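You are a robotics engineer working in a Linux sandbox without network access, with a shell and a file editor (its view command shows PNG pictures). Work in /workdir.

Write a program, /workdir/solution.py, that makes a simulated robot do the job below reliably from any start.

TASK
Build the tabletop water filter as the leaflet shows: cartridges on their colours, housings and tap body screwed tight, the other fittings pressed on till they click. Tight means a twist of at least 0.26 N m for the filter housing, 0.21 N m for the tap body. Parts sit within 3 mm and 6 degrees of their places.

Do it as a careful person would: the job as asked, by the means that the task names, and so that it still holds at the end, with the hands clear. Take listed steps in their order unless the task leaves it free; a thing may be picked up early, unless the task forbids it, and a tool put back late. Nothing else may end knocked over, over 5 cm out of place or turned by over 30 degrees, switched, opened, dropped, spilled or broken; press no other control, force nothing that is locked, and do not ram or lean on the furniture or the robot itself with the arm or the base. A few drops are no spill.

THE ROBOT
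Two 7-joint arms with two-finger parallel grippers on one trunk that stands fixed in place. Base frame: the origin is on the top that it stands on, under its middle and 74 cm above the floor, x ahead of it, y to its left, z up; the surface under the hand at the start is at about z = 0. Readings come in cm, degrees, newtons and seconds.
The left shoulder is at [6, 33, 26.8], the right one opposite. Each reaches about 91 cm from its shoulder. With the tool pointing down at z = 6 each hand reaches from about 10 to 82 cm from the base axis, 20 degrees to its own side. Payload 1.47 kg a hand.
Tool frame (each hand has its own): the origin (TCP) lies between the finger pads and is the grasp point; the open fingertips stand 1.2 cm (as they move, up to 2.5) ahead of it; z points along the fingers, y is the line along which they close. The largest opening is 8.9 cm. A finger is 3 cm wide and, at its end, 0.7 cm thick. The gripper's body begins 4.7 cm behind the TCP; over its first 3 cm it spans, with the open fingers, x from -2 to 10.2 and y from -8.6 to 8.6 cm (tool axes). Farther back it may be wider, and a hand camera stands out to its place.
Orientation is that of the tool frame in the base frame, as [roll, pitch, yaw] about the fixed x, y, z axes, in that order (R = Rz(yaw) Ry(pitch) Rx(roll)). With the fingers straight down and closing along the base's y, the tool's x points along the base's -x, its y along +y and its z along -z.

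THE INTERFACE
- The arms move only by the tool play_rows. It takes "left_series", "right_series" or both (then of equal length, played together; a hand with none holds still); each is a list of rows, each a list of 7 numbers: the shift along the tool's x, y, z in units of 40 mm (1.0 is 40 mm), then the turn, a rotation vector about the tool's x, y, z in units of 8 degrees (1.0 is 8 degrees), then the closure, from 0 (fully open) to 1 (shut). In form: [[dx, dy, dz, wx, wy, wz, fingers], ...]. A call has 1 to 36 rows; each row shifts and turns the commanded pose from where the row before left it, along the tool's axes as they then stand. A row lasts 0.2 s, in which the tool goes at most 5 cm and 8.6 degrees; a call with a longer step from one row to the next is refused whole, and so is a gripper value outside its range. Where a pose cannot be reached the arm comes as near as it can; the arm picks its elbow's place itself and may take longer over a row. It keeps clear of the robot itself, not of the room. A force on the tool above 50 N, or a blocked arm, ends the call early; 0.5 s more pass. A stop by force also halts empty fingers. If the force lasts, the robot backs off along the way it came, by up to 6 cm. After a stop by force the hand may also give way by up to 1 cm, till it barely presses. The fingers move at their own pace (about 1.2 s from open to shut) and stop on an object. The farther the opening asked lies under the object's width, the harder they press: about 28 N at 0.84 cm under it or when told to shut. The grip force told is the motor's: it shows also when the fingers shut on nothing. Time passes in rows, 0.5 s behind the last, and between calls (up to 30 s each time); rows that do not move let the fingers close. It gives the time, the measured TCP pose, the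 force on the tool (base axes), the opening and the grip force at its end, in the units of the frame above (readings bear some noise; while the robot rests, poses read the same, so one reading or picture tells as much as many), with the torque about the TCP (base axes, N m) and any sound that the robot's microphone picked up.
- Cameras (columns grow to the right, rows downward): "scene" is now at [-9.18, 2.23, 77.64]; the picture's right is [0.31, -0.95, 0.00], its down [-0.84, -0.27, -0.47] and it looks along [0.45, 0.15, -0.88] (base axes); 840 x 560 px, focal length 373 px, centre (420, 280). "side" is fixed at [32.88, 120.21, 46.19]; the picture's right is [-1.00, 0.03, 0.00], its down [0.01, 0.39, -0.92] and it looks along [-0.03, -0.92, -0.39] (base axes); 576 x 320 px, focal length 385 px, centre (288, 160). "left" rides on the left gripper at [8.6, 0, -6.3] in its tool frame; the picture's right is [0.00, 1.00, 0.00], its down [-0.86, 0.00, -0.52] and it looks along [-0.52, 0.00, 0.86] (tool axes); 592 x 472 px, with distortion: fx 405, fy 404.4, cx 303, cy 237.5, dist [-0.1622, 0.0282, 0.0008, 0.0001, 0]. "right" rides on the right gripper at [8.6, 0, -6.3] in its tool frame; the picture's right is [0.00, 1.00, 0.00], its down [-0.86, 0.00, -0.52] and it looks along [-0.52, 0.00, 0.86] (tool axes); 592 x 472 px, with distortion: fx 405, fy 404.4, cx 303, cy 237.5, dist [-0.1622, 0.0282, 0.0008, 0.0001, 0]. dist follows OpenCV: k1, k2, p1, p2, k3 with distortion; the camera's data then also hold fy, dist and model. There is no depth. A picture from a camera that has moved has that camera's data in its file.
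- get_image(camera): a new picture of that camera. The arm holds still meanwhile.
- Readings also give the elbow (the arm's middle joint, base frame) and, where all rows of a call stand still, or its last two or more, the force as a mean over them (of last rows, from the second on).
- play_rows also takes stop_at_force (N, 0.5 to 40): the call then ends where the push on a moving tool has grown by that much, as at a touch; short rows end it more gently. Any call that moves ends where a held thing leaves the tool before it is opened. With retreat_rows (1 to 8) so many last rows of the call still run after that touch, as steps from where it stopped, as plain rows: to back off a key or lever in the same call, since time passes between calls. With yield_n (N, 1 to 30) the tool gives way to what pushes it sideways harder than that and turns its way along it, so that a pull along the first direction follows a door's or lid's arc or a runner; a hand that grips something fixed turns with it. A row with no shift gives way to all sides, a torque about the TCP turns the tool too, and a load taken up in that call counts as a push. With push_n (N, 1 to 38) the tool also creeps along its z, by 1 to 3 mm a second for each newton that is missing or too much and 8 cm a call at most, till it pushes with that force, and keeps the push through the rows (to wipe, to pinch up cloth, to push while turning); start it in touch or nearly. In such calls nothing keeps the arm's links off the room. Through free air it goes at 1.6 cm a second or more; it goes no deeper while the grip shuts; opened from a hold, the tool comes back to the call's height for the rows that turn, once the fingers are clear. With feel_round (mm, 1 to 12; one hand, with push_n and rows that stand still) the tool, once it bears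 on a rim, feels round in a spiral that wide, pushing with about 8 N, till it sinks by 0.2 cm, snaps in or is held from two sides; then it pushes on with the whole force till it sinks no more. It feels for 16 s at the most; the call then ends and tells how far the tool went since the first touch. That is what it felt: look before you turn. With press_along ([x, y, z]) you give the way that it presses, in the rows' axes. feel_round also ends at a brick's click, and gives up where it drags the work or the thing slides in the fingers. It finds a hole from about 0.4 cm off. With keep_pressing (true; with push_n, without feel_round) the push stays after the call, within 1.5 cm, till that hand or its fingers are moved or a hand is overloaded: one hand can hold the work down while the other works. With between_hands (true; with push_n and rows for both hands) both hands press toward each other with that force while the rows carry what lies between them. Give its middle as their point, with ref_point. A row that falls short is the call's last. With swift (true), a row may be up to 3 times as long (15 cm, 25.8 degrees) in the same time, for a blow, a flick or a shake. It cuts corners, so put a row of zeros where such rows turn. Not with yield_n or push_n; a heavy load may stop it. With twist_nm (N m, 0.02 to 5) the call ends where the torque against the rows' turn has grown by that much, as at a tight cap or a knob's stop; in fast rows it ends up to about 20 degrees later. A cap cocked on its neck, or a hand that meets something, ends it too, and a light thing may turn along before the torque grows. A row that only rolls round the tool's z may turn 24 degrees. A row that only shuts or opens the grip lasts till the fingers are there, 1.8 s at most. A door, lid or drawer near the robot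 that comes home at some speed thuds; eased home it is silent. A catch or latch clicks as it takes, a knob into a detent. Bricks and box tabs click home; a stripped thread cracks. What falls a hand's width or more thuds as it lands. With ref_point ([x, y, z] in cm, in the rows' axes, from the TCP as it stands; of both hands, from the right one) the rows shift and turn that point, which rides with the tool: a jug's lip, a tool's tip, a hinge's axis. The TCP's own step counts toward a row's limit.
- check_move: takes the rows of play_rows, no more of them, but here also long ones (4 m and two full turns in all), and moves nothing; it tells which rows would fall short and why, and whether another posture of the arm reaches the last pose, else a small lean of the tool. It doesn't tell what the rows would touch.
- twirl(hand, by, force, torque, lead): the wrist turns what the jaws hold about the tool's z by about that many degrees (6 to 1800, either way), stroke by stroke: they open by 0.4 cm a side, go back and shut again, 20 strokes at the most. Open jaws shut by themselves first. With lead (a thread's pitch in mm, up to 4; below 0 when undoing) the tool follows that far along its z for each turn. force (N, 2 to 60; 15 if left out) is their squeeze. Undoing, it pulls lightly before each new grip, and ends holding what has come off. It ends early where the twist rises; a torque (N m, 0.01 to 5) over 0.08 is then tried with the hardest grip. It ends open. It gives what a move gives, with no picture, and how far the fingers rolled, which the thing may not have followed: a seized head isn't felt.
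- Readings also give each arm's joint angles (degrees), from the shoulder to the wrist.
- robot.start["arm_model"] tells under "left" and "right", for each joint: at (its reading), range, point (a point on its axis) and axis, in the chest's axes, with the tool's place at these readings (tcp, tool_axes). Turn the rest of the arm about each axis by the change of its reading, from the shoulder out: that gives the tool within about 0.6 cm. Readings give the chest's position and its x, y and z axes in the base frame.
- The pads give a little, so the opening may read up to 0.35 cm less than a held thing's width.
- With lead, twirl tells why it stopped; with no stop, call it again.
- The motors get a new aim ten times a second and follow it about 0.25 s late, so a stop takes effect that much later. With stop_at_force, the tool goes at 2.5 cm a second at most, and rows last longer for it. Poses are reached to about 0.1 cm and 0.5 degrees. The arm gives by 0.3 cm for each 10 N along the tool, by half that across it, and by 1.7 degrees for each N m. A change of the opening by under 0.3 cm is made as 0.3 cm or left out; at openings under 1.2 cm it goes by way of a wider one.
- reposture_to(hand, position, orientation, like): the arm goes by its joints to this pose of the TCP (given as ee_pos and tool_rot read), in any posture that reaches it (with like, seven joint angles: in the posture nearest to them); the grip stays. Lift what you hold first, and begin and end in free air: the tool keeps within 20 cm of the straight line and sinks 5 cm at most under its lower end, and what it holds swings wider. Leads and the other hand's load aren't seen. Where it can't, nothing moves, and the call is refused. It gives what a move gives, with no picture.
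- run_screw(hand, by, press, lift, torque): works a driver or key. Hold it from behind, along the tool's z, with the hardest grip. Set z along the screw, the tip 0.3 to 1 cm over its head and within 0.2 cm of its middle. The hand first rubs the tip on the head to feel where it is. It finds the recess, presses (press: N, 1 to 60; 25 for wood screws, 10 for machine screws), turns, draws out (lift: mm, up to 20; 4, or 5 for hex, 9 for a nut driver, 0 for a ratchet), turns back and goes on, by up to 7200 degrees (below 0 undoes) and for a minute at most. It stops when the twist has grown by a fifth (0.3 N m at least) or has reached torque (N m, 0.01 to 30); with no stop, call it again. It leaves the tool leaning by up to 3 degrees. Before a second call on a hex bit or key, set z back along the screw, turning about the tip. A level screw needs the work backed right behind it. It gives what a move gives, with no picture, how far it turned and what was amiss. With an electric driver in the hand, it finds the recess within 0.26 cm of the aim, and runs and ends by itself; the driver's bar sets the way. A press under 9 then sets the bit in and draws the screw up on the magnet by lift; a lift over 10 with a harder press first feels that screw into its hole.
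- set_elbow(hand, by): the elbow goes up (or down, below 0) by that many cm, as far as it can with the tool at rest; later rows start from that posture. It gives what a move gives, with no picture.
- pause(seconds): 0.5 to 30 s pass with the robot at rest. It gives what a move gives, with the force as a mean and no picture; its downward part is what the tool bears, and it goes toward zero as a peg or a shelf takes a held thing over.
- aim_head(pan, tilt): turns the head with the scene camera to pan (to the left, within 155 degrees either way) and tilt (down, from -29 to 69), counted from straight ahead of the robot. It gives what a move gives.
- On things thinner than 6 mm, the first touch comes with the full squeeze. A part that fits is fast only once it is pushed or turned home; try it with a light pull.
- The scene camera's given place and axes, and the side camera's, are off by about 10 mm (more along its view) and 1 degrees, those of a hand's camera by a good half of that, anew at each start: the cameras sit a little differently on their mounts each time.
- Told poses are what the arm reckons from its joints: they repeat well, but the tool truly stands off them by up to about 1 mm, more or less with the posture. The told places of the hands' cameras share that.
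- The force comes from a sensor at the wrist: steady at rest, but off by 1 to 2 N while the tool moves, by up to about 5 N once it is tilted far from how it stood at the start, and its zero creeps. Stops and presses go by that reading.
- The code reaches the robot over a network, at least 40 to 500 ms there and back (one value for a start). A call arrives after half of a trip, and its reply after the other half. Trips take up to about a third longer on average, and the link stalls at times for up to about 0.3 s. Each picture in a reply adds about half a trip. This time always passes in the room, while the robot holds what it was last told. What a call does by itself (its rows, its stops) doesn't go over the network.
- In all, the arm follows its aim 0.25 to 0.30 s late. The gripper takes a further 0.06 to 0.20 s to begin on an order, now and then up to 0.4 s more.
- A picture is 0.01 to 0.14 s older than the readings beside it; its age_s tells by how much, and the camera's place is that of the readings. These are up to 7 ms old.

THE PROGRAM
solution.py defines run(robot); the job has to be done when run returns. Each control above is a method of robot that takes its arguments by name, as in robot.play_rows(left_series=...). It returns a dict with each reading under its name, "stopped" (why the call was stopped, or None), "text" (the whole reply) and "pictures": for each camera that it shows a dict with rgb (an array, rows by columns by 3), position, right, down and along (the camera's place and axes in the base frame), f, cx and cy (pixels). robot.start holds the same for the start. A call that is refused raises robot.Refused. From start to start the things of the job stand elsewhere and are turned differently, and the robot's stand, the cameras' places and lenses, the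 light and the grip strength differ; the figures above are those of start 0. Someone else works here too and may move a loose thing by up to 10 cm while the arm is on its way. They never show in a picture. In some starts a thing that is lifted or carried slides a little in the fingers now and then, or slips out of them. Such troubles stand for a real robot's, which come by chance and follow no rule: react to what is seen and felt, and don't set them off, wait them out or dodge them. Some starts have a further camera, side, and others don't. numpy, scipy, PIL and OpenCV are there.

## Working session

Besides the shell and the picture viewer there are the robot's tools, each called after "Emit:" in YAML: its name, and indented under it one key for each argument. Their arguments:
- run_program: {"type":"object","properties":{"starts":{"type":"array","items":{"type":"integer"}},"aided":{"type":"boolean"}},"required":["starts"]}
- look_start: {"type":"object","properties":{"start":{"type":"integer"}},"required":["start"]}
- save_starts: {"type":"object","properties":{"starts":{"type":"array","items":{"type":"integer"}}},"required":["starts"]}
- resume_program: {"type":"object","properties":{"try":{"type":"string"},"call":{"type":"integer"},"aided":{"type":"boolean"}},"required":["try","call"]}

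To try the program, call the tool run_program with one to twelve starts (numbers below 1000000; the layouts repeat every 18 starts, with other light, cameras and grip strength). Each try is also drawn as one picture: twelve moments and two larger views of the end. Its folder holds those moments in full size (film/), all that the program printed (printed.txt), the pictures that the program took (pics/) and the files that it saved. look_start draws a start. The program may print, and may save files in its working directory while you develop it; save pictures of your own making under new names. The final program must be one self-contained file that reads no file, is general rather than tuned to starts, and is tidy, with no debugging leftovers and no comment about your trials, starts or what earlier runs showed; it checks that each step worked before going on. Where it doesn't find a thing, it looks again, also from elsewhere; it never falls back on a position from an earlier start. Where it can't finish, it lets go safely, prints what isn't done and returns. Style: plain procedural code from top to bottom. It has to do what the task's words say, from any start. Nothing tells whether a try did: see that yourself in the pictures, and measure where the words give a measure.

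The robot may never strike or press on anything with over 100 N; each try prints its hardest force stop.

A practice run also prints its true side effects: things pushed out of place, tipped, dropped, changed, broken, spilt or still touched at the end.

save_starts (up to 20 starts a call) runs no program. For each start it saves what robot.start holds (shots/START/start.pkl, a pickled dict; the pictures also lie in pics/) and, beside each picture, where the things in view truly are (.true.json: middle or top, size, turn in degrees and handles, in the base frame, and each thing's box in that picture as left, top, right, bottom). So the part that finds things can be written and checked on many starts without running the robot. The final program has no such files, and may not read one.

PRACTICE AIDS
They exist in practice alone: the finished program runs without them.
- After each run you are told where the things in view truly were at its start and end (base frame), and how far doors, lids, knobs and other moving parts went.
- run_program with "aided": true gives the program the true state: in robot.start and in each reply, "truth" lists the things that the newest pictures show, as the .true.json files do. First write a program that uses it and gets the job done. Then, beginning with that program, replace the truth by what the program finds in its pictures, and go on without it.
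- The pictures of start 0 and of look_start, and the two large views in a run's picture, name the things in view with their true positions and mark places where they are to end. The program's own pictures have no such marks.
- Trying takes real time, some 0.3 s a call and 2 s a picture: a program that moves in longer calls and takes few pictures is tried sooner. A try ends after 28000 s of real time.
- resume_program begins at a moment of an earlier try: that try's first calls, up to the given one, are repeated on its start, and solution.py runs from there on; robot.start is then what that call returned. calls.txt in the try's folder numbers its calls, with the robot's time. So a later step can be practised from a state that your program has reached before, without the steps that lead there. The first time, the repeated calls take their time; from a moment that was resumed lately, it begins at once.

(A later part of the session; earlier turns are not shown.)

```bash
cd /workdir; cat src/65_room.py src/70_plan.py
```

```text
# ---------------------------------------------------------------- the room

GROUND = np.stack([*np.meshgrid(*(MAP_CORNER[k] + CELL * (np.arange(0, MAP_SHAPE[k], 2) + 1) for k in (0, 1)), indexing="ij"),
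                   np.zeros((MAP_SHAPE[0] // 2, MAP_SHAPE[1] // 2))], axis=-1)  # the table's plane, every half cm
TRAYS = ("ring tray", "peg tray")
FEET = ((0, 0), (6, 33), (6, -33))


def ground_share(views, colour):
    """For each spot of GROUND: the chance that one of the views shows this colour there."""
    share = np.zeros(GROUND.shape[:2], np.float32)
    for view in views:
        seen = before(view, np.eye(4))
        pixels = project(view, seen, GROUND)
        shown = pick(open_part(view), pixels) & (carry(seen, GROUND)[..., 2] > 5)
        share = np.maximum(share, shown * pick(share_map(view, colour), pixels / 2))
    return share


def best_match(values, inside, around, allowed):
    """The spot of GROUND, and its score, where values are high within one pattern and low within the other."""
    score = cv2.filter2D(values, -1, (inside / inside.sum() - around / around.sum()).astype(np.float32))
    score[~allowed] = -1
    return score.max(), GROUND[np.unravel_index(score.argmax(), score.shape)]


def learn_room(views, base):
    """Finds the table, the leaflet and the trays."""
    wood, grey = ground_share(views, "wood"), ground_share(views, "tray")
    x, y = GROUND[..., 0], GROUND[..., 1]
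    _, labels, stats, _ = cv2.connectedComponentsWithStats(
        cv2.morphologyEx((wood > 0.7).astype(np.uint8), cv2.MORPH_OPEN, np.ones((5, 5), np.uint8)))
    top = labels == 1 + stats[1:, cv2.CC_STAT_AREA].argmax()
    rows, columns = np.flatnonzero(top.sum(axis=1) > 100), np.flatnonzero(top.sum(axis=0) > 40)
    near, far, right, left = x[rows[0], 0], x[rows[-1], 0], y[0, columns[0]], y[0, columns[-1]]
    table = (x > near) & (x < far) & (y > right) & (y < left)

    u, v = np.meshgrid(np.arange(-25, 25.1, 0.5), np.arange(-25, 25.1, 0.5), indexing="ij")
    foot = (u > 0) & (u < 16) & (np.abs(v) < 21)
    _, (front, centre, _) = best_match(1 - wood, foot, (u > -2) & (u < 16) & (np.abs(v) < 23) & ~foot, table & (x > 40))
    leaflet = (x > front - 0.3) & (np.abs(y - centre) < 21.4)
    heights = np.where(leaflet, np.clip(0.6 + 1.45 * (x - front), 0, 29), 0)
    heights[(y > left + 10) | (y < right - 10)] = 15
    heights[x > max(far, front + 19) + 2] = 200
    feet = np.min([np.hypot(x - a, y - b) for a, b in FEET], axis=0) < 6.5
    heights[feet] = 1.5
    S["furniture"] = cv2.resize(heights.astype(np.float32), MAP_SHAPE[::-1], interpolation=cv2.INTER_NEAREST)
    S["table"], S["bare"] = table & ~leaflet & ~feet, top & table

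    for kind, side in zip(TRAYS, (1, -1)):
        finds = []
        for yaw in range(-20, 21, 4):
            (cos, sin, _), allowed = heading(yaw), table & (side * (y - base[1, 3]) > 15)
            size = np.maximum(np.abs(cos * u + sin * v), np.abs(cos * v - sin * u))
            score, spot = best_match(grey - wood, size < 12.6, (size > 12.7) & (size < 14.5), allowed)
            finds.append((score, placed(*spot, yaw - 90)))
        pose = settle(kind, max(finds, key=lambda find: find[0])[1], views, [], (12, 8, 4, 2), 0.01, 0.01)[0]
        S["things"].append({"kind": kind, "pose": pose})


def on_ground(mask, point):
    row, column = cells(point)
    return mask[row // 2, column // 2]


def stamp(heights, form, pose):
    """Raises the height map to hold a thing."""
    points = carry(pose, form["points"])
    spots = ((points[:, 1::-1] - MAP_CORNER[::-1]) / CELL - 0.5)
    low = np.clip(spots.min(axis=0).astype(int) - 1, 0, None)
    window = heights[low[1]:int(spots[:, 1].max()) + 3, low[0]:int(spots[:, 0].max()) + 3]
    layers = []
    for first, last in form["spans"]:
        z = points[first:last, 2]
        levels = np.linspace(z.min(), z.max(), 2 if upright(pose) else 9)
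        layers += [(top, spots[first:last][z >= bottom] - low) for bottom, top in zip(levels, levels[1:])]
    patch = np.zeros(window.shape, np.float32)
    for top, corners in sorted(layers, key=lambda layer: layer[0]):
        cv2.fillConvexPoly(patch, cv2.convexHull(np.round(corners * 16).astype(np.int32)), float(top), shift=4)
    np.maximum(window, patch, out=window)


def height_map(things):
    heights = S["furniture"].copy()
    for thing in things:
        stamp(heights, SHAPES[thing["kind"]], thing["pose"])
    return heights


def map_room(things):
    """The height map of the room with these things in it, as it is and with wider and wider margins."""
    heights = height_map(things)
    wide = widened(heights, 2)
    return {"exact": heights, "tight": widened(heights, 0.25), "near": widened(heights, 0.5),
            "roomy": widened(heights, 1.0), "wide": wide, "widest": widened(wide, 3)}


def others_than(thing):
    return [other for other in S["things"] if other is not thing]


def supports(kind, point):
    """The heights at which a thing may rest above a point."""
    heights = [0.0]
    for thing in S["things"]:
        x, y, _ = np.abs(carry(inverse(thing["pose"]), point))
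        if thing["kind"] in TRAYS and max(x, y) < 12.6:
            heights = [0.5, 1.2] if kind in ("ring", "tap washer") else [0.5]
        if thing["kind"] == "base" and x < 16.5 and y < 7.5:
            return [DECK]
    return heights


def at_rest(kind, pose):
    """A fitted pose made level, and set down on what is under it, where it is nearly so."""
    centre = middle(SHAPES[kind], pose)
    if abs(pose[2, 2]) > np.cos(np.radians(4)):
        level = turn(UP, bearing(pose[:3, 0])) @ turn((1, 0, 0), 0 if upright(pose) else 180)
    elif abs(pose[2, 2]) < 0.07 and kind in ROUND:
        level = turn(UP, bearing(pose[:3, 2])) @ turn((0, 1, 0), 90)
    else:
        level = pose
    pose = shift(*(centre - middle(SHAPES[kind], level))) @ level
    sink = min((lowest(kind, pose) - height for height in supports(kind, centre)), key=abs)
    return raised(pose, -sink) if abs(sink) < 0.45 else pose

# ---------------------------------------------------------------- planning a move
# A way is a dict: hand, width of the hold, gap a side and slant on the way in, grasp (the tool's pose in the thing's
# frame), goal (the thing's pose where it is let go) and final (whether that is its place in the filter).

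ALL_ROUND = range(0, 360, 10)
CARTRIDGE = [((0,), (0, 0), 3.8, (6.4, 7.4), (5.5, 7.0, 4.0))]
ELBOW = [((90, 270), (0, 0), 1.8, (1.0, 1.8), (1.5, 2.0)), ((0, 180), (0, -0.5), 2.8, (1.0,), (1.9, 2.3))]
HOLDS = {  # yaws of the tool, middle and width of the hold, heights of the fingertips from above and from the side
    "ring": [((0, 180), (0, 2.4), 0.8, (0.1,), ())],
    "yellow cartridge": CARTRIDGE, "black cartridge": CARTRIDGE, "green cartridge": CARTRIDGE,
    "housing": [((0,), (0, 0), 5.6, (7.0, 8.0), (6.0, 7.5, 4.5))],
    "drip well": [((0, 180), (0, 0), 5.6, (0.7,), ()), ((90, 270), (0, 0), 6.6, (0.7,), ())],
    "tap washer": [((0,), (0, 0), 3.8, (0.1,), ())],
    "mineral cartridge": [((0,), (0, 0), 3.2, (5.2, 6.2), (4.5, 6.0, 3.0))],
    "drip grid": [(range(0, 360, 15), (2.06, 0), 1.28, (1.62,), ())],
    "tap body": [((0,), (0, 0), 2.8, (2.9, 3.5), (2.5, 3.3))],
    "flow knob": [((0,), (0, 0), 2.8, (0.6, 1.1), (1.0,))],
    "gauge": [((0,), (0, 0), 4.0, (1.7, 2.2), (2.5, 2.0))],
    "orange elbow": ELBOW, "red elbow": ELBOW,
    "spout": [((0, 180), (0.7, 0), 1.2, (6.0,), ()), ((90, 270), (0, 0), 1.2, (), (4.0, 5.0))],
}
SCREWED = {"housing": 0.26, "tap body": 0.21}  # the least twist, in N m
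DROPPED = {"ring": 1.7, "tap washer": 0.65}  # how far above its place the fingertips have to stay
ENTRY = {"ring": 0, "yellow cartridge": 2.35, "black cartridge": 2.35, "green cartridge": 2.35, "housing": 0.9,
         "drip well": 0.5, "tap washer": 1.0, "drip grid": 1.45, "tap body": 0.95, "mineral cartridge": 1.3, "flow knob": 1.3,
         "gauge": 1.3, "orange elbow": 1.3, "red elbow": 1.3, "spout": 1.3}  # how far above its seat a thing may meet it
FROM_ABOVE, FROM_ASIDE = (0, 15, -15, 30, -30), (45, -45, 60, -60, 70, -70, 35, -35)  # tilts of the tool off a thing's axis
FROM_BELOW = (90, -90, 110, -110, 135, -135)
EMPTY = dict.fromkeys(("tight", "near", "roomy"), np.zeros(MAP_SHAPE, np.float32))


def grasps(kind, tilts):
    """The ways to hold a thing with the tool tilted off its axis; a lowered camera sees less well."""
    found = []
    for yaws, centre, width, tips, sides in HOLDS[kind]:
        for tilt in tilts:
            sin, cos = abs(np.sin(np.radians(tilt))), abs(np.cos(np.radians(tilt)))
            if abs(tilt) <= 30:
                places = [(rank + max(tilt / 5, -tilt / 2.5), 0.75 * (tilt != 0), tip + 1.5 * sin) for rank, tip in enumerate(tips)]
            else:
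                dips = (0.6, 0.45) if kind not in ROUND else (min(width / 2 - 0.35, 2.0), 0.8)
                places = [(rank + 3 * shallow, dip - 1.5 * cos, height)
                          for rank, height in enumerate(sides) for shallow, dip in enumerate(dips)]
            for cost, past, height in places:
                pose = pointing_down((np.sign(tilt) * past, 0, height), 0, tilt) @ shift(0, 0, -fingertip(width))
                found += [{"cost": cost, "width": width, "tips": height, "grasp": placed(*centre, 0, yaw) @ pose} for yaw in yaws]
    return found


def end_grasps(kind):
    """The ways to hold a short thing that lies on its side between its two ends."""
    length = SHAPES[kind]["points"][:, 2].max()
    across = shift(0, 0, length / 2) @ turn((1, 0, 0), 90)
    return [{"cost": 3 * aside ** 2 + 10 * (0.55 - dip) ** 2 - 1.5, "width": length,
             "grasp": turn(UP, spin) @ across @ turn(UP, flip) @ shift(aside, 0, dip - fingertip(length))}
            for spin, flip in product((0,) if kind in ROUND else ALL_ROUND, (0, 180))
            for dip, aside in product((0.55, 0.2, -0.1), (0, 0.5, -0.5, 1, -1, 1.3, -1.3)) if length < 7]


def askew_grasps(kind):
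    """The ways to hold an elbow with the edges of the pads, which may then be turned a little off its nose."""
    return [{"cost": 0, "width": 1.8, "tips": tip,
             "grasp": turn(UP, 90 + angle) @ pointing_down((1.05, 0, tip), flip) @ shift(0, 0, -fingertip(1.8))}
            for angle, flip, tip in product((20, -20), (0, 180), (1.0, 1.8)) if kind.endswith("elbow")]


def touches(kind):
    """The ways to set the shut fingertips on a point of a thing, given by tilt and by where along the tips it is."""
    return [{"cost": abs(tilt) / 2 + 2 * abs(along), "width": 0,
             "grasp": pointing_down((0, 0, 0), yaw, tilt) @ shift(along, 0, -fingertip(0))}
            for tilt, along in [(tilt, 1.5 * np.sign(tilt)) for tilt in FROM_ABOVE] + [(0, 0.8), (0, -0.8)]
            for yaw in ((0,) if kind in ROUND else ALL_ROUND)]


def spins(kind):
    return ALL_ROUND if kind in ROUND else (0,)


def crowding(pose, width, gap, room, own):
    """A cost for how close the gripper comes to things as it opens by gap a side; None where it would touch one."""
    if lean(pose) > 76 or abs(pose[2, 1]) > 0.55:
        return None
    fingers, rest = (carry(pose, np.vstack(pair)) for pair in zip(gripper_points(width), gripper_points(width + 2 * gap)))
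    if headroom(room["tight"], fingers) < 0.07 or min(headroom(room["near"], rest), headroom(own, rest)) < 0.3:
        return None
    return 2.0 * sum((headroom(room["near"], fingers) < 0, headroom(room["roomy"], fingers) < 0,
                      headroom(room["roomy"], rest) < 1))


def own_map(kind, pose):
    heights = np.zeros(MAP_SHAPE, np.float32)
    stamp(heights, SHAPES[kind], pose)
    return widened(heights, 0.5)


def parked_robot(hand):
    """Balls round the mast and the other arm at its park."""
    return np.vstack([MAST, standing_balls(OTHER[hand], S[OTHER[hand]]["parked"])])


def reaches(hand, pose, width, room):
    """Whether the arm can hold the tool at the pose, clear of the robot and the room."""
    return is_clear(hand, posture(hand, pose), hand_points(width), parked_robot(hand), room)


def strain(hand, pose):
    """A cost for the wrist being very far from the shoulder or very near, for leaning, and for a wound-up roll."""
    *_, lean_x, lean_y, yaw = polar(hand, pose)
    reach = np.linalg.norm((pose[:3, 3] - 24 * pose[:3, 2] - S[hand]["points"][1])[:2])
    return (max(reach - 62, 0) / 3 + max(27 - reach, 0) / 1.5 + reach / 40
            + (yaw / 110) ** 2 + max(lean_y, 0) / 25 + abs(lean_x) / 30 + lean(pose) ** 2 / 1200)


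def way_in(way, at, room, own):
    """The slant along which the hand can come to its grip: from straight above, or else along the tool; or None."""
    hand, width, gap = way["hand"], way["width"], way["gap"]
    if not reaches(hand, at, width + 2 * gap, room):
        return None
    for slant in (UP, at[:3, 2] / at[2, 2])[:1 + (14 < lean(at) < 56)]:
        if (all(reaches(hand, raised(at, up, slant), width + 2 * gap, room) for up in (5, 2.5))
                and all(crowding(raised(at, up, slant), width, gap, room, own) is not None for up in (0.7, 1.5, 2.5, 4))):
            return slant
    return None


def is_among(hand, at, places):
    """Whether the hand's tool pose is about one of the (hand, pose) places."""
    return any(hand == whose and np.linalg.norm(at[:3, 3] - other[:3, 3]) < 1.2
               and np.linalg.norm(turn_vector(inverse(at) @ other)) < 22 for whose, other in places)


def ways_to_take(kind, pose, holds, room, banned, own=None):
    """The ways in which a hand can take a thing with one of the holds, spun where it is round; the best first."""
    if time.process_time() > S["deadline"]:
        return
    own, ways, tried = own_map(kind, pose) if own is None else own, [], list(banned)
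    for hold in holds:
        for spin in spins(kind):
            grasp = turn(UP, spin) @ hold["grasp"]
            at = pose @ grasp
            for rank, gap in enumerate((0.8, 0.5, 0.3) if hold["width"] else (0,)):
                cost = crowding(at, hold["width"], gap, room, own)
                if cost is not None:
                    cost += hold["cost"] + 2 * rank + 8 * abs(at[2, 1])
                    ways += [{**hold, "hand": hand, "gap": gap, "spin": spin, "grasp": grasp,
                              "cost": cost + strain(hand, at) + 1.5 * (hand != S["busy"])}
                             for hand in ([hold["hand"]] if "hand" in hold else HANDS)]
                    break
    for way in sorted(ways, key=lambda way: way["cost"]):
        at = pose @ way["grasp"]
        way["slant"] = None if is_among(way["hand"], at, tried) else way_in(way, at, room, own)
        if way["slant"] is not None:
            tried.append((way["hand"], at))
            yield way


def release_pose(kind, goal, way):
    """Where a thing is let go: above the goal if the fingertips need that to stay clear."""
    tips = carry(goal @ way["grasp"], gripper_points(way["width"])[0])[:, 2].min()
    floor = lowest(kind, goal) + (DROPPED.get(kind, 0.12) if way["final"] else 0.12)
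    return raised(goal, max(floor - tips, 0))


def ways_to_put(kind, goal, way, yaws, room):
    """The way, with each of the goal's yaws in which its hand can leave the thing there; the best first."""
    own, options = own_map(kind, goal), []
    stroke = 30 if way["final"] and kind in SCREWED else 0
    for yaw in yaws:
        pose = placed(*goal[:3, 3], yaw) @ shift(*-goal[:3, 3]) @ goal
        release = release_pose(kind, pose, way)
        costs = [crowding(release @ turn(UP, part) @ way["grasp"], way["width"], 0.3, room, own)
                 for part in range(-stroke, stroke + 1, 10)]
        if None not in costs:
            options.append((np.mean(costs) + strain(way["hand"], release @ way["grasp"]), yaw, pose, release))
    for cost, _, pose, release in sorted(options, key=lambda option: option[:2]):
        if all(reaches(way["hand"], release @ turn(UP, part) @ way["grasp"], way["width"], room) for part in {-stroke, stroke}):
            yield {**way, "goal": pose, "cost": way["cost"] + cost}


def endings(kind, pose, goal, room, banned):
    """The holds, each with its hand, with which a thing can be put in its place. A lying spout cannot be stood up."""
    ends, tilts = [], (0,) if kind in SCREWED else FROM_ASIDE if kind == "spout" and not upright(pose) else FROM_ABOVE
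    for holds in (grasps(kind, tilts), askew_grasps(kind)):
        for hold, hand in product(holds, HANDS):
            ways = (way for way in ways_to_put(kind, goal, {**hold, "hand": hand, "final": True}, spins(kind), room)
                    if not is_among(hand, way["goal"] @ way["grasp"], banned))
            ends += islice((way for way in islice(ways, 4) if brings(kind, park_pose(hand), S[hand]["parked"], way, room)), 1)
        if ends:
            break
    return ends


def free_spots(radius, hands, near, room):
    """Places with that much room on the bare table or in a tray, which the hands reach well; the best first."""
    heights = room["exact"][::2, ::2]
    on_table, in_tray = (cv2.distanceTransform(level.astype(np.uint8), cv2.DIST_L2, 5)[::3, ::3] / 2
                         for level in (S["bare"] & (heights < 0.1), S["table"] & (np.abs(heights - 0.5) < 0.05)))
    free, spots = on_table + in_tray, GROUND[::3, ::3] + (in_tray > 0)[..., None] * 0.5 * UP
    cost = (np.linalg.norm(spots - near, axis=2) / 15 + np.maximum(radius + 6 - free, 0)
            + np.maximum(np.abs(spots[..., 0] - 32) - 14, 0) / 2)
    for hand in HANDS:
        distance = np.linalg.norm((spots - S[hand]["points"][1])[..., :2], axis=2)
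        cost += (1 if hand in hands else 0.2) * (np.maximum(distance - 56, 0) ** 2 / 25 + np.maximum(28 - distance, 0) / 2)
    cost[free < radius + 1.5] = np.inf
    while cost.min() < 30:
        spot = spots[np.unravel_index(cost.argmin(), cost.shape)]
        above = [(hand, pointing_down(spot + 10 * UP, bearing(spot - S[hand]["points"][1]))) for hand in set(hands)]
        good = all(reaches(hand, pose, 4, room) for hand, pose in above)
        cost[np.linalg.norm(spots - spot, axis=2) < (8 if good else 4)] = np.inf
        if good:
            yield spot


def ways_aside(kind, rest, way, taker, near, room):
    """The way, with goals at free spots where the thing rests in the given pose for the taker's hand."""
    radius = np.linalg.norm(carry(rest, SHAPES[kind]["points"])[:, :2], axis=1).max()
    for spot in islice(free_spots(radius, (way["hand"], taker), near, room), 5):
        yield from islice(ways_to_put(kind, shift(*spot) @ rest, {**way, "final": False}, range(0, 360, 40), room), 4)


def hover_pose(kind, pose, way):
    """The tool's pose for a close look at a thing before it is gripped: with the fingertips clear above it."""
    top = carry(pose, SHAPES[kind]["points"])[:, 2].max()
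    tips = carry(pose @ way["grasp"], gripper_points(way["width"])[0])[:, 2].min()
    return raised(pose @ way["grasp"], max(top + 1.5 - tips, 3.5), way["slant"])


def hover_height(kind, way):
    """How far above its goal a thing is held for a look at both."""
    return 2.5 if not way["final"] else 11 if kind == "housing" else ENTRY[kind] + 2.2


def brings(kind, start, angles, way, room):
    """Whether the arm finds a way from the start, with the thing in its hand, to the hover over the goal."""
    load = hand_points(way["width"], carry(inverse(way["grasp"]), SHAPES[kind]["points"][::3]))
    end = raised(release_pose(kind, way["goal"], way) @ way["grasp"], hover_height(kind, way))
    return route(way["hand"], start, angles, end, load, room, parked_robot(way["hand"])) is not None


def has_route(kind, pose, way, room):
    """Whether the arm finds a way from its park to the thing, and with the thing to the goal."""
    hand, at, points = way["hand"], pose @ way["grasp"], hand_points(way["width"] + 2 * way["gap"])
    there = route(hand, park_pose(hand), S[hand]["parked"], hover_pose(kind, pose, way), points, room, parked_robot(hand))
    return there and brings(kind, at, solve(hand, there[-1], at, 12), way, room)


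def standing_grasps(kind, tilts):
    """The holds with which a thing can be stood on the table."""
    return [{**hold, "cost": hold["cost"] + lean(hold["grasp"]) ** 2 / 1200} for hold in grasps(kind, tilts)
            if crowding(shift(20, 0, 0.1) @ hold["grasp"], hold["width"], 0.3, EMPTY, EMPTY["near"]) is not None]


def next_move(kind, pose, ends, room, banned, depth):
    """A move after which depth more take the thing to its place with one of the endings; or None."""
    if depth == 0:
        ways = ({**way, "goal": way["goal"] @ turn(UP, -way["spin"])}
                for way in islice(ways_to_take(kind, pose, ends if upright(pose) or kind == "spout" else [], room, banned), 8))
        return next((way for way in ways if has_route(kind, pose, way, room)), None)
    choices, near = [], (middle(SHAPES[kind], pose) + ends[0]["goal"][:3, 3]) / 2 * (1, 1, 0)
    sides = [rest for rest in (LYING if kind in ROUND else LOOKS[kind][3]) if rest[0]]
    if sides and not upright(pose) and (depth > 1 or kind == "spout"):
        choices.append(([resting(kind, *side) @ turn(UP, spin) for side in sides for spin in spins(kind)],
                        grasps(kind, FROM_ASIDE + FROM_BELOW) + end_grasps(kind)))
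    if kind != "spout":
        choices.append(([np.eye(4)], standing_grasps(kind, FROM_ABOVE if upright(pose) else FROM_ASIDE)))
    for rests, holds in choices:
        for way in islice(ways_to_take(kind, pose, holds, room, banned), 8):
            taker = min(ends, key=lambda end: end["cost"] - 2 * (end["hand"] == way["hand"]))["hand"]
            moves = ways_aside(kind, min(rests, key=lambda rest: lean(rest @ way["grasp"])), way, taker, near, room)
            for move in islice((move for move in moves if next_move(kind, move["goal"], ends, room, [], depth - 1)), 2):
                if has_route(kind, pose, move, room):
                    return move
    return None


def plan(thing, goal, banned):
    """A thing's next move: to its place if a hand can do that, or else to a free spot to be gripped anew; or None."""
    kind, room = thing["kind"], map_room(others_than(thing))
    ends = {}
    for margin, depth, around in product(MARGINS, range(3), PARKS):
        choose_park(around)
        S["margin"], S["deadline"] = margin, time.process_time() + 10 + 15 * depth
        if (margin, around) not in ends:
            ends[margin, around] = endings(kind, thing["pose"], goal, room, banned)
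        way = ends[margin, around] and next_move(kind, thing["pose"], ends[margin, around], room, banned, depth)
        if way:
            return way
    return None
```

```bash
cd /workdir; cat src/75_survey.py src/90_job.py; cat dev.py
```

```text
# ---------------------------------------------------------------- taking stock

COUNTS = {kind: 3 if kind in ("ring", "housing") else 1 for kind in LOOKS if kind != "base"}
FAIR, GOOD = 0.36, 0.47  # the least quality of a fit that counts as a find, and that ends a search early


def lookout(hand, around, distance=40, height=40, tilt=18):
    return from_polar(hand, [SIDE[hand] * around, distance, height, 0, 0, 0]) @ turn((0, 1, 0), tilt)


def lookouts():
    """Two rounds of further (hand, pose) places from which the table is seen."""
    return [[(hand, lookout(hand, around, distance, height, tilt)) for hand in HANDS for around in arounds]
            for arounds, distance, height, tilt in (((-40, 0, 40, 80), 48, 30, 10), ((-70, -20, 20, 60, 120), 32, 28, 0))]


def visit(hand, pose):
    """The picture from a place, in a list that is empty if the hand cannot get there."""
    with suppress(Trouble):
        travel(hand, pose)
        return [look(hand)]
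    return []


def look_aside(hand, point):
    """A picture of a point with the tool swung round it, in a list that is empty if there is no room for that."""
    poses = (about(point, angle) @ tool(hand) for angle in (75, -75, 45, -45))
    pose = next((pose for pose in poses if free_way(hand, pose, MARGINS[:2])), None)
    return [] if pose is None else visit(hand, pose)


def views_of(hand):
    return [view for view in S["views"] if view["hand"] == hand]


def spout_on_peg(views):
    """The quality and pose of the spout where it stands on its tray."""
    tray = next(thing for thing in S["things"] if thing["kind"] == "peg tray")
    pose, quality, _ = settle("spout", tray["pose"] @ shift(*PEGS[0], 0.5), views, [], (12, 8, 4, 2), 0.01)
    return 1.2 * quality, pose


def find_missing(views, fallen, least):
    """Looks in the views for the things whose places are not known; returns the kinds that are still missing."""
    for kind, count in COUNTS.items():
        lacking = count - sum(thing["kind"] == kind for thing in S["things"])
        if lacking:
            finds = [spout_on_peg(views)] if kind == "spout" else []
            for table in (LOOKS, FALLEN)[:1 + fallen] if fallen or kind != "spout" else ():
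                finds += search(kind, table[kind], views, S["things"], lacking, fallen) if kind in table else []
            note("finds", kind, [(quality, middle(SHAPES[kind], pose), pose[2, 2]) for quality, pose in finds]) if fallen else None
            S["things"] += [{"kind": kind, "pose": at_rest(kind, pose)}
                            for quality, pose in best_apart(SHAPES[kind], finds)[:lacking] if quality > least]
    return [kind for kind, count in COUNTS.items() if sum(thing["kind"] == kind for thing in S["things"]) < count]


def survey():
    """Looks over the table, calibrates both hand cameras on the base, and finds the things."""
    x = GROUND[..., 0].astype(np.float32)
    S["table"] = (x > -10) & (x < 75)
    S["furniture"] = cv2.resize(np.where(x > 74, 200, np.clip((x - 45) * 1.45, 0, 29)), MAP_SHAPE[::-1])
    S["room"] = map_room([])
    for hand, around in (("right", 110), ("left", -55), ("left", 0), ("left", 55), ("left", 110),
                         ("right", -55), ("right", 0), ("right", 55)):
        visit(hand, lookout(hand, around))
    for hand in HANDS:
        learn_cast(hand, views_of(hand), GROUND[(np.abs(x - 28) < 22) & (np.abs(GROUND[..., 1]) < 40)], WOOD)
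    finds = search("base", LOOKS["base"], S["views"], [])
    for places in lookouts():
        finds = finds or search("base", LOOKS["base"], look_from(places), [])
    if not finds:
        raise Trouble("the filter's base was not found")
    base = placed(*finds[0][1][:2, 3], 0, bearing(finds[0][1][:3, 0]))
    for hand in ("right", "left"):
        for yaw in (-110, 0, 110):
            visit(hand, pointing_down((*base[:2, 3], 21), bearing(base[:3, 3] - S[hand]["points"][1]) + yaw))
        base, quality = calibrate(hand, views_of(hand), base)
        learn_cast(hand, views_of(hand), carry(base, np.linspace((-15, -2, TOP), (5, -2, TOP), 40)), 1)
        note("calibrated", hand, quality, finds[0][0])
        visit(hand, lookout(hand, 50, 50, 40, 8))
        park(hand)
    S["base"] = {"kind": "base", "pose": base}
    S["things"] = [S["base"]]
    learn_room(S["views"], base)
    find_missing(S["views"], False, FAIR)


def look_from(places):
    """Takes a picture from each (hand, pose) that can be reached."""
    views = []
    for hand, pose in places:
        make_room(hand)
        S[hand]["grip"] = FULL_OPEN
        views += visit(hand, pose) if free_way(hand, pose, MARGINS[:1]) else []
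    return views


def over(hand, point, yaw):
    """A place from which the hand's camera looks down on a point; yaw counts from the arm's own direction."""
    place = polar(hand, pointing_down(point + 4 * heading(bearing(point - S[hand]["points"][1]) + yaw), 0))
    return hand, from_polar(hand, [place[0], np.clip(place[1], 30, 62), 25, 0, 0, yaw])


def seek(kind, hand=None, point=None):
    """Looks for a missing thing: round the point where it was last, then all over the table from two heights."""
    S["searches"] += 1
    S["room"], views, rounds = map_room(S["things"]), [], lookouts()
    if hand:
        rounds = [[over(hand, point, yaw) for yaw in (-50, 50)],
                  [over(hand, point + 10 * heading(yaw), yaw - 120) for yaw in (0, 120, 240)]] + rounds
    for places in rounds:
        views += look_from(places)
        if kind not in find_missing(views, True, FAIR if places is rounds[-1] else GOOD):
            return

# ---------------------------------------------------------------- the job

def on_deck(at, height=0.0):
    return shift(*at, DECK + height)


STEPS = ([("ring", on_deck(at)) for at in SOCKETS.values()]
         + [(colour + " cartridge", on_deck(at)) for colour, at in SOCKETS.items()]
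         + [("housing", on_deck(at, 0.45)) for at in SOCKETS.values()]
         + [("tap washer", on_deck(STUD)), ("drip well", on_deck(WELL_FRAME)), ("mineral cartridge", on_deck(STUBS["pink"])),
            ("drip grid", on_deck(WELL_FRAME, 0.35)), ("tap body", on_deck(STUD, 0.6)),
            ("flow knob", on_deck(STUBS["blue"])), ("orange elbow", on_deck(STUBS["orange"])),
            ("red elbow", on_deck(STUBS["red"])), ("gauge", on_deck(STUBS["grey"])), ("spout", on_deck(STUD, 5.6))])


def loose(kind):
    return [thing for thing in S["things"] if thing["kind"] == kind and not thing.get("mounted")]


def choose(kind, goal, banned):
    """A loose thing of the kind, and the way for its next move. If there is none, the things are looked for anew."""
    for anew in (False, True):
        if anew:
            doubtful = loose(kind)
            S["things"] = [thing for thing in S["things"] if not any(thing is other for other in doubtful)]
            seek(kind)
        astray = [thing for thing in loose(kind) if np.linalg.norm((thing["pose"] - goal)[:2, 3]) < 4]
        candidates = astray or sorted(loose(kind), key=lambda thing: not upright(thing["pose"]))
        for bans, thing in product((banned, [])[:1 + bool(banned)], candidates):
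            way = plan(thing, goal, bans)
            if way:
                return thing, way
    raise Trouble("no hand finds a way to move the %s" % kind if loose(kind) else "no %s was found" % kind)


def free_hand(thing, way):
    """Leaves the hand empty and clear, with what it held standing at a free spot."""
    hand, kind = way["hand"], thing["kind"]
    if S[hand]["load"] is None:
        if opening(hand) < way["width"] + 0.4:
            set_grip(hand, way["width"] + 2 * way["gap"])
        return rise(hand, np.clip(lacking_height(tool(hand), tool_points(hand), map_room(S["things"]), 0), 0, 12))
    if not comes_free(thing, way):
        return
    rise(hand, 10 if kind == "housing" and way["final"] else 3)
    way["grasp"], rest = inverse(S[hand]["held"]), way["goal"]
    rest = shift(*-middle(SHAPES[kind], rest)[:2], -lowest(kind, rest)) @ rest
    for S["margin"] in MARGINS[:2]:
        for aside in list(islice(ways_aside(kind, rest, way, hand, tool(hand)[:3, 3] * (1, 1, 0), S["room"]), 0, 20, 2)):
            with suppress(Trouble):
                return set_down(thing, aside, 2.3)
    raise Trouble("there is no free spot for it")


def move(thing, way, banned):
    """Makes one move of a thing. If that fails, the hand is freed and the hold is not tried again."""
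    places = [(way["hand"], thing["pose"] @ way["grasp"])]
    try:
        take(thing, way)
        places.append((way["hand"], way["goal"] @ way["grasp"]))
        if DECK in supports(thing["kind"], thing["pose"][:3, 3]) and not comes_free(thing, way):
            return
        if way["final"]:
            fit(thing, way)
        else:
            set_down(thing, way)
    except Trouble as trouble:
        note("TROUBLE", trouble, said())
        banned += places
        free_hand(thing, way)


def mount(kind, place):
    """Puts a thing of the kind in its place on the base, by way of free spots where it has to be gripped anew."""
    banned, S["searches"] = [], 0
    for _ in range(12):
        thing, way = choose(kind, S["base"]["pose"] @ place, banned)
        hand, S["room"] = way["hand"], map_room(S["things"])
        note("PLAN", kind, hand, way["final"], lean(thing["pose"] @ way["grasp"]), lean(way["goal"] @ way["grasp"]), way["width"], way["gap"], thing["pose"][:3, 3])
        try:
            move(thing, way, banned)
        except Moved as trouble:
            note("MOVED", trouble)
            continue
        except Lost as trouble:
            note("LOST", trouble, said())
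            last = thing["pose"] if S[hand]["load"] is None else tool(hand) @ S[hand]["held"]
            S["things"], S[hand]["load"] = others_than(thing), None
            seek(kind, hand, middle(SHAPES[kind], last))
        if thing.get("mounted"):
            return
    raise Trouble("it did not go on in many tries")


def withdraw():
    """Sets down whatever is still held, and takes both arms out of the way."""
    for hand in sorted(HANDS, key=lambda hand: hand != S["busy"]):
        with suppress(Trouble, Lost, Halt):
            if S[hand]["load"] is not None:
                lower(hand, raised(tool(hand), -tool(hand)[2, 3]), 4, 0)
                S[hand]["load"] = None
                set_grip(hand, opening(hand) + 0.8)
                rise(hand, 10)
            S["room"] = map_room(S["things"])
            park(hand)


def run(robot):
    S.clear()
    S.update(robot=robot, reading=robot.start, views=[], fine={}, things=[], heard="", busy=None, bumps=0)
    learn_arms(robot.start)
    steps = list(STEPS)
    try:
        survey()
        while steps:
            mount(*steps[0])
            steps.pop(0)
    except (Trouble, Lost, Halt) as trouble:
        print("Stopped, because %s. Not done: %s." % (trouble, ", ".join(kind for kind, _ in steps)))
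    withdraw()

# ---- development recorder
import pickle as _pk, time as _tm, os as _os, traceback as _tb
_ST=int(_os.getcwd().split('start')[-1].split('_')[0]) if 'start' in _os.getcwd() else -1
class _Rec:
    def __init__(s, robot):
        s._r=robot; s.start=robot.start; s.Refused=robot.Refused; s.n=0; s.f=open('log.pkl','wb'); _pk.dump(('start',{},robot.start,0),s.f); s.t=_tm.process_time(); s.truth=None
    def __getattr__(s, name):
        def f(**kw):
            cpu=_tm.process_time()-s.t
            if S['reading']['t']>S.get('cap',1e9): S['cap']=1e9; raise TimeoutError('cap')
            try: r=getattr(s._r,name)(**kw)
            except s.Refused as e:
                _pk.dump((name,kw,str(e),cpu),s.f); s.f.flush(); s.n+=1; s.t=_tm.process_time(); raise
            r['wall']=_tm.time(); _pk.dump((name,kw,r,cpu),s.f); s.f.flush(); s.n+=1; s.t=_tm.process_time()
            if name=='get_image': s.truth=r.get('truth')
            return r
        return f
def _fmt(a):
    if isinstance(a,np.ndarray) and a.shape==(4,4): a=np.r_[a[:3,3],turn_vector(a)]
    if isinstance(a,(np.ndarray,list,tuple)): return '['+' '.join(_fmt(x) for x in a)+']'
    if isinstance(a,(float,np.floating)): return ('%.2f'%a).replace('-0.00','0').replace('0.00','0') if abs(a)<10 else '%.1f'%a
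    return str(a)
def note(*a,view=None,pose=None):
    n=getattr(S['robot'],'n',0)
    open('notes.txt','a').write('%d %.0f '%(n,S['reading']['t'])+' '.join(_fmt(x) for x in a)+'\n')
    if view is not None:
        q=project(view,before(view,pose),outline(view,SHAPES[a[1]],before(view,pose),400)[0]); im=view['image'][...,::-1].copy()
        for p in q: cv2.circle(im,tuple(np.round(p*8).astype(int)),3,(0,255,0),-1,cv2.LINE_AA,3)
        _os.makedirs('o',exist_ok=True); cv2.imwrite('o/%04d_%s.jpg'%(n,a[0]),cv2.rotate(im,cv2.ROTATE_180),[1,88])
def save_state():
    _pk.dump({k:v for k,v in S.items() if k not in('robot','views','room','reading')},open('state%04d.pkl'%S['robot'].n,'wb'))
def said():
    t=S['reading']['text']; return ' / '.join(l for l in t.split('\n') if not l.startswith(('left_','right_','chest','head','t:')))[:400]
def true_rel(name,goal):
    T=[t for t in S['robot'].truth or [] if t['name']==name]
    if not T: return None
    t=min(T,key=lambda t:np.linalg.norm(np.array(t['centre'][:2])-goal[:2,3])); return np.r_[np.array(t['centre'][:2])-goal[:2,3],t['foot_top_z'][0]-TOP,t['tilt'],t['yaw']]
_TN={'housing':'filter housing','ring':'sealing ring','gauge':'pressure gauge'}
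```

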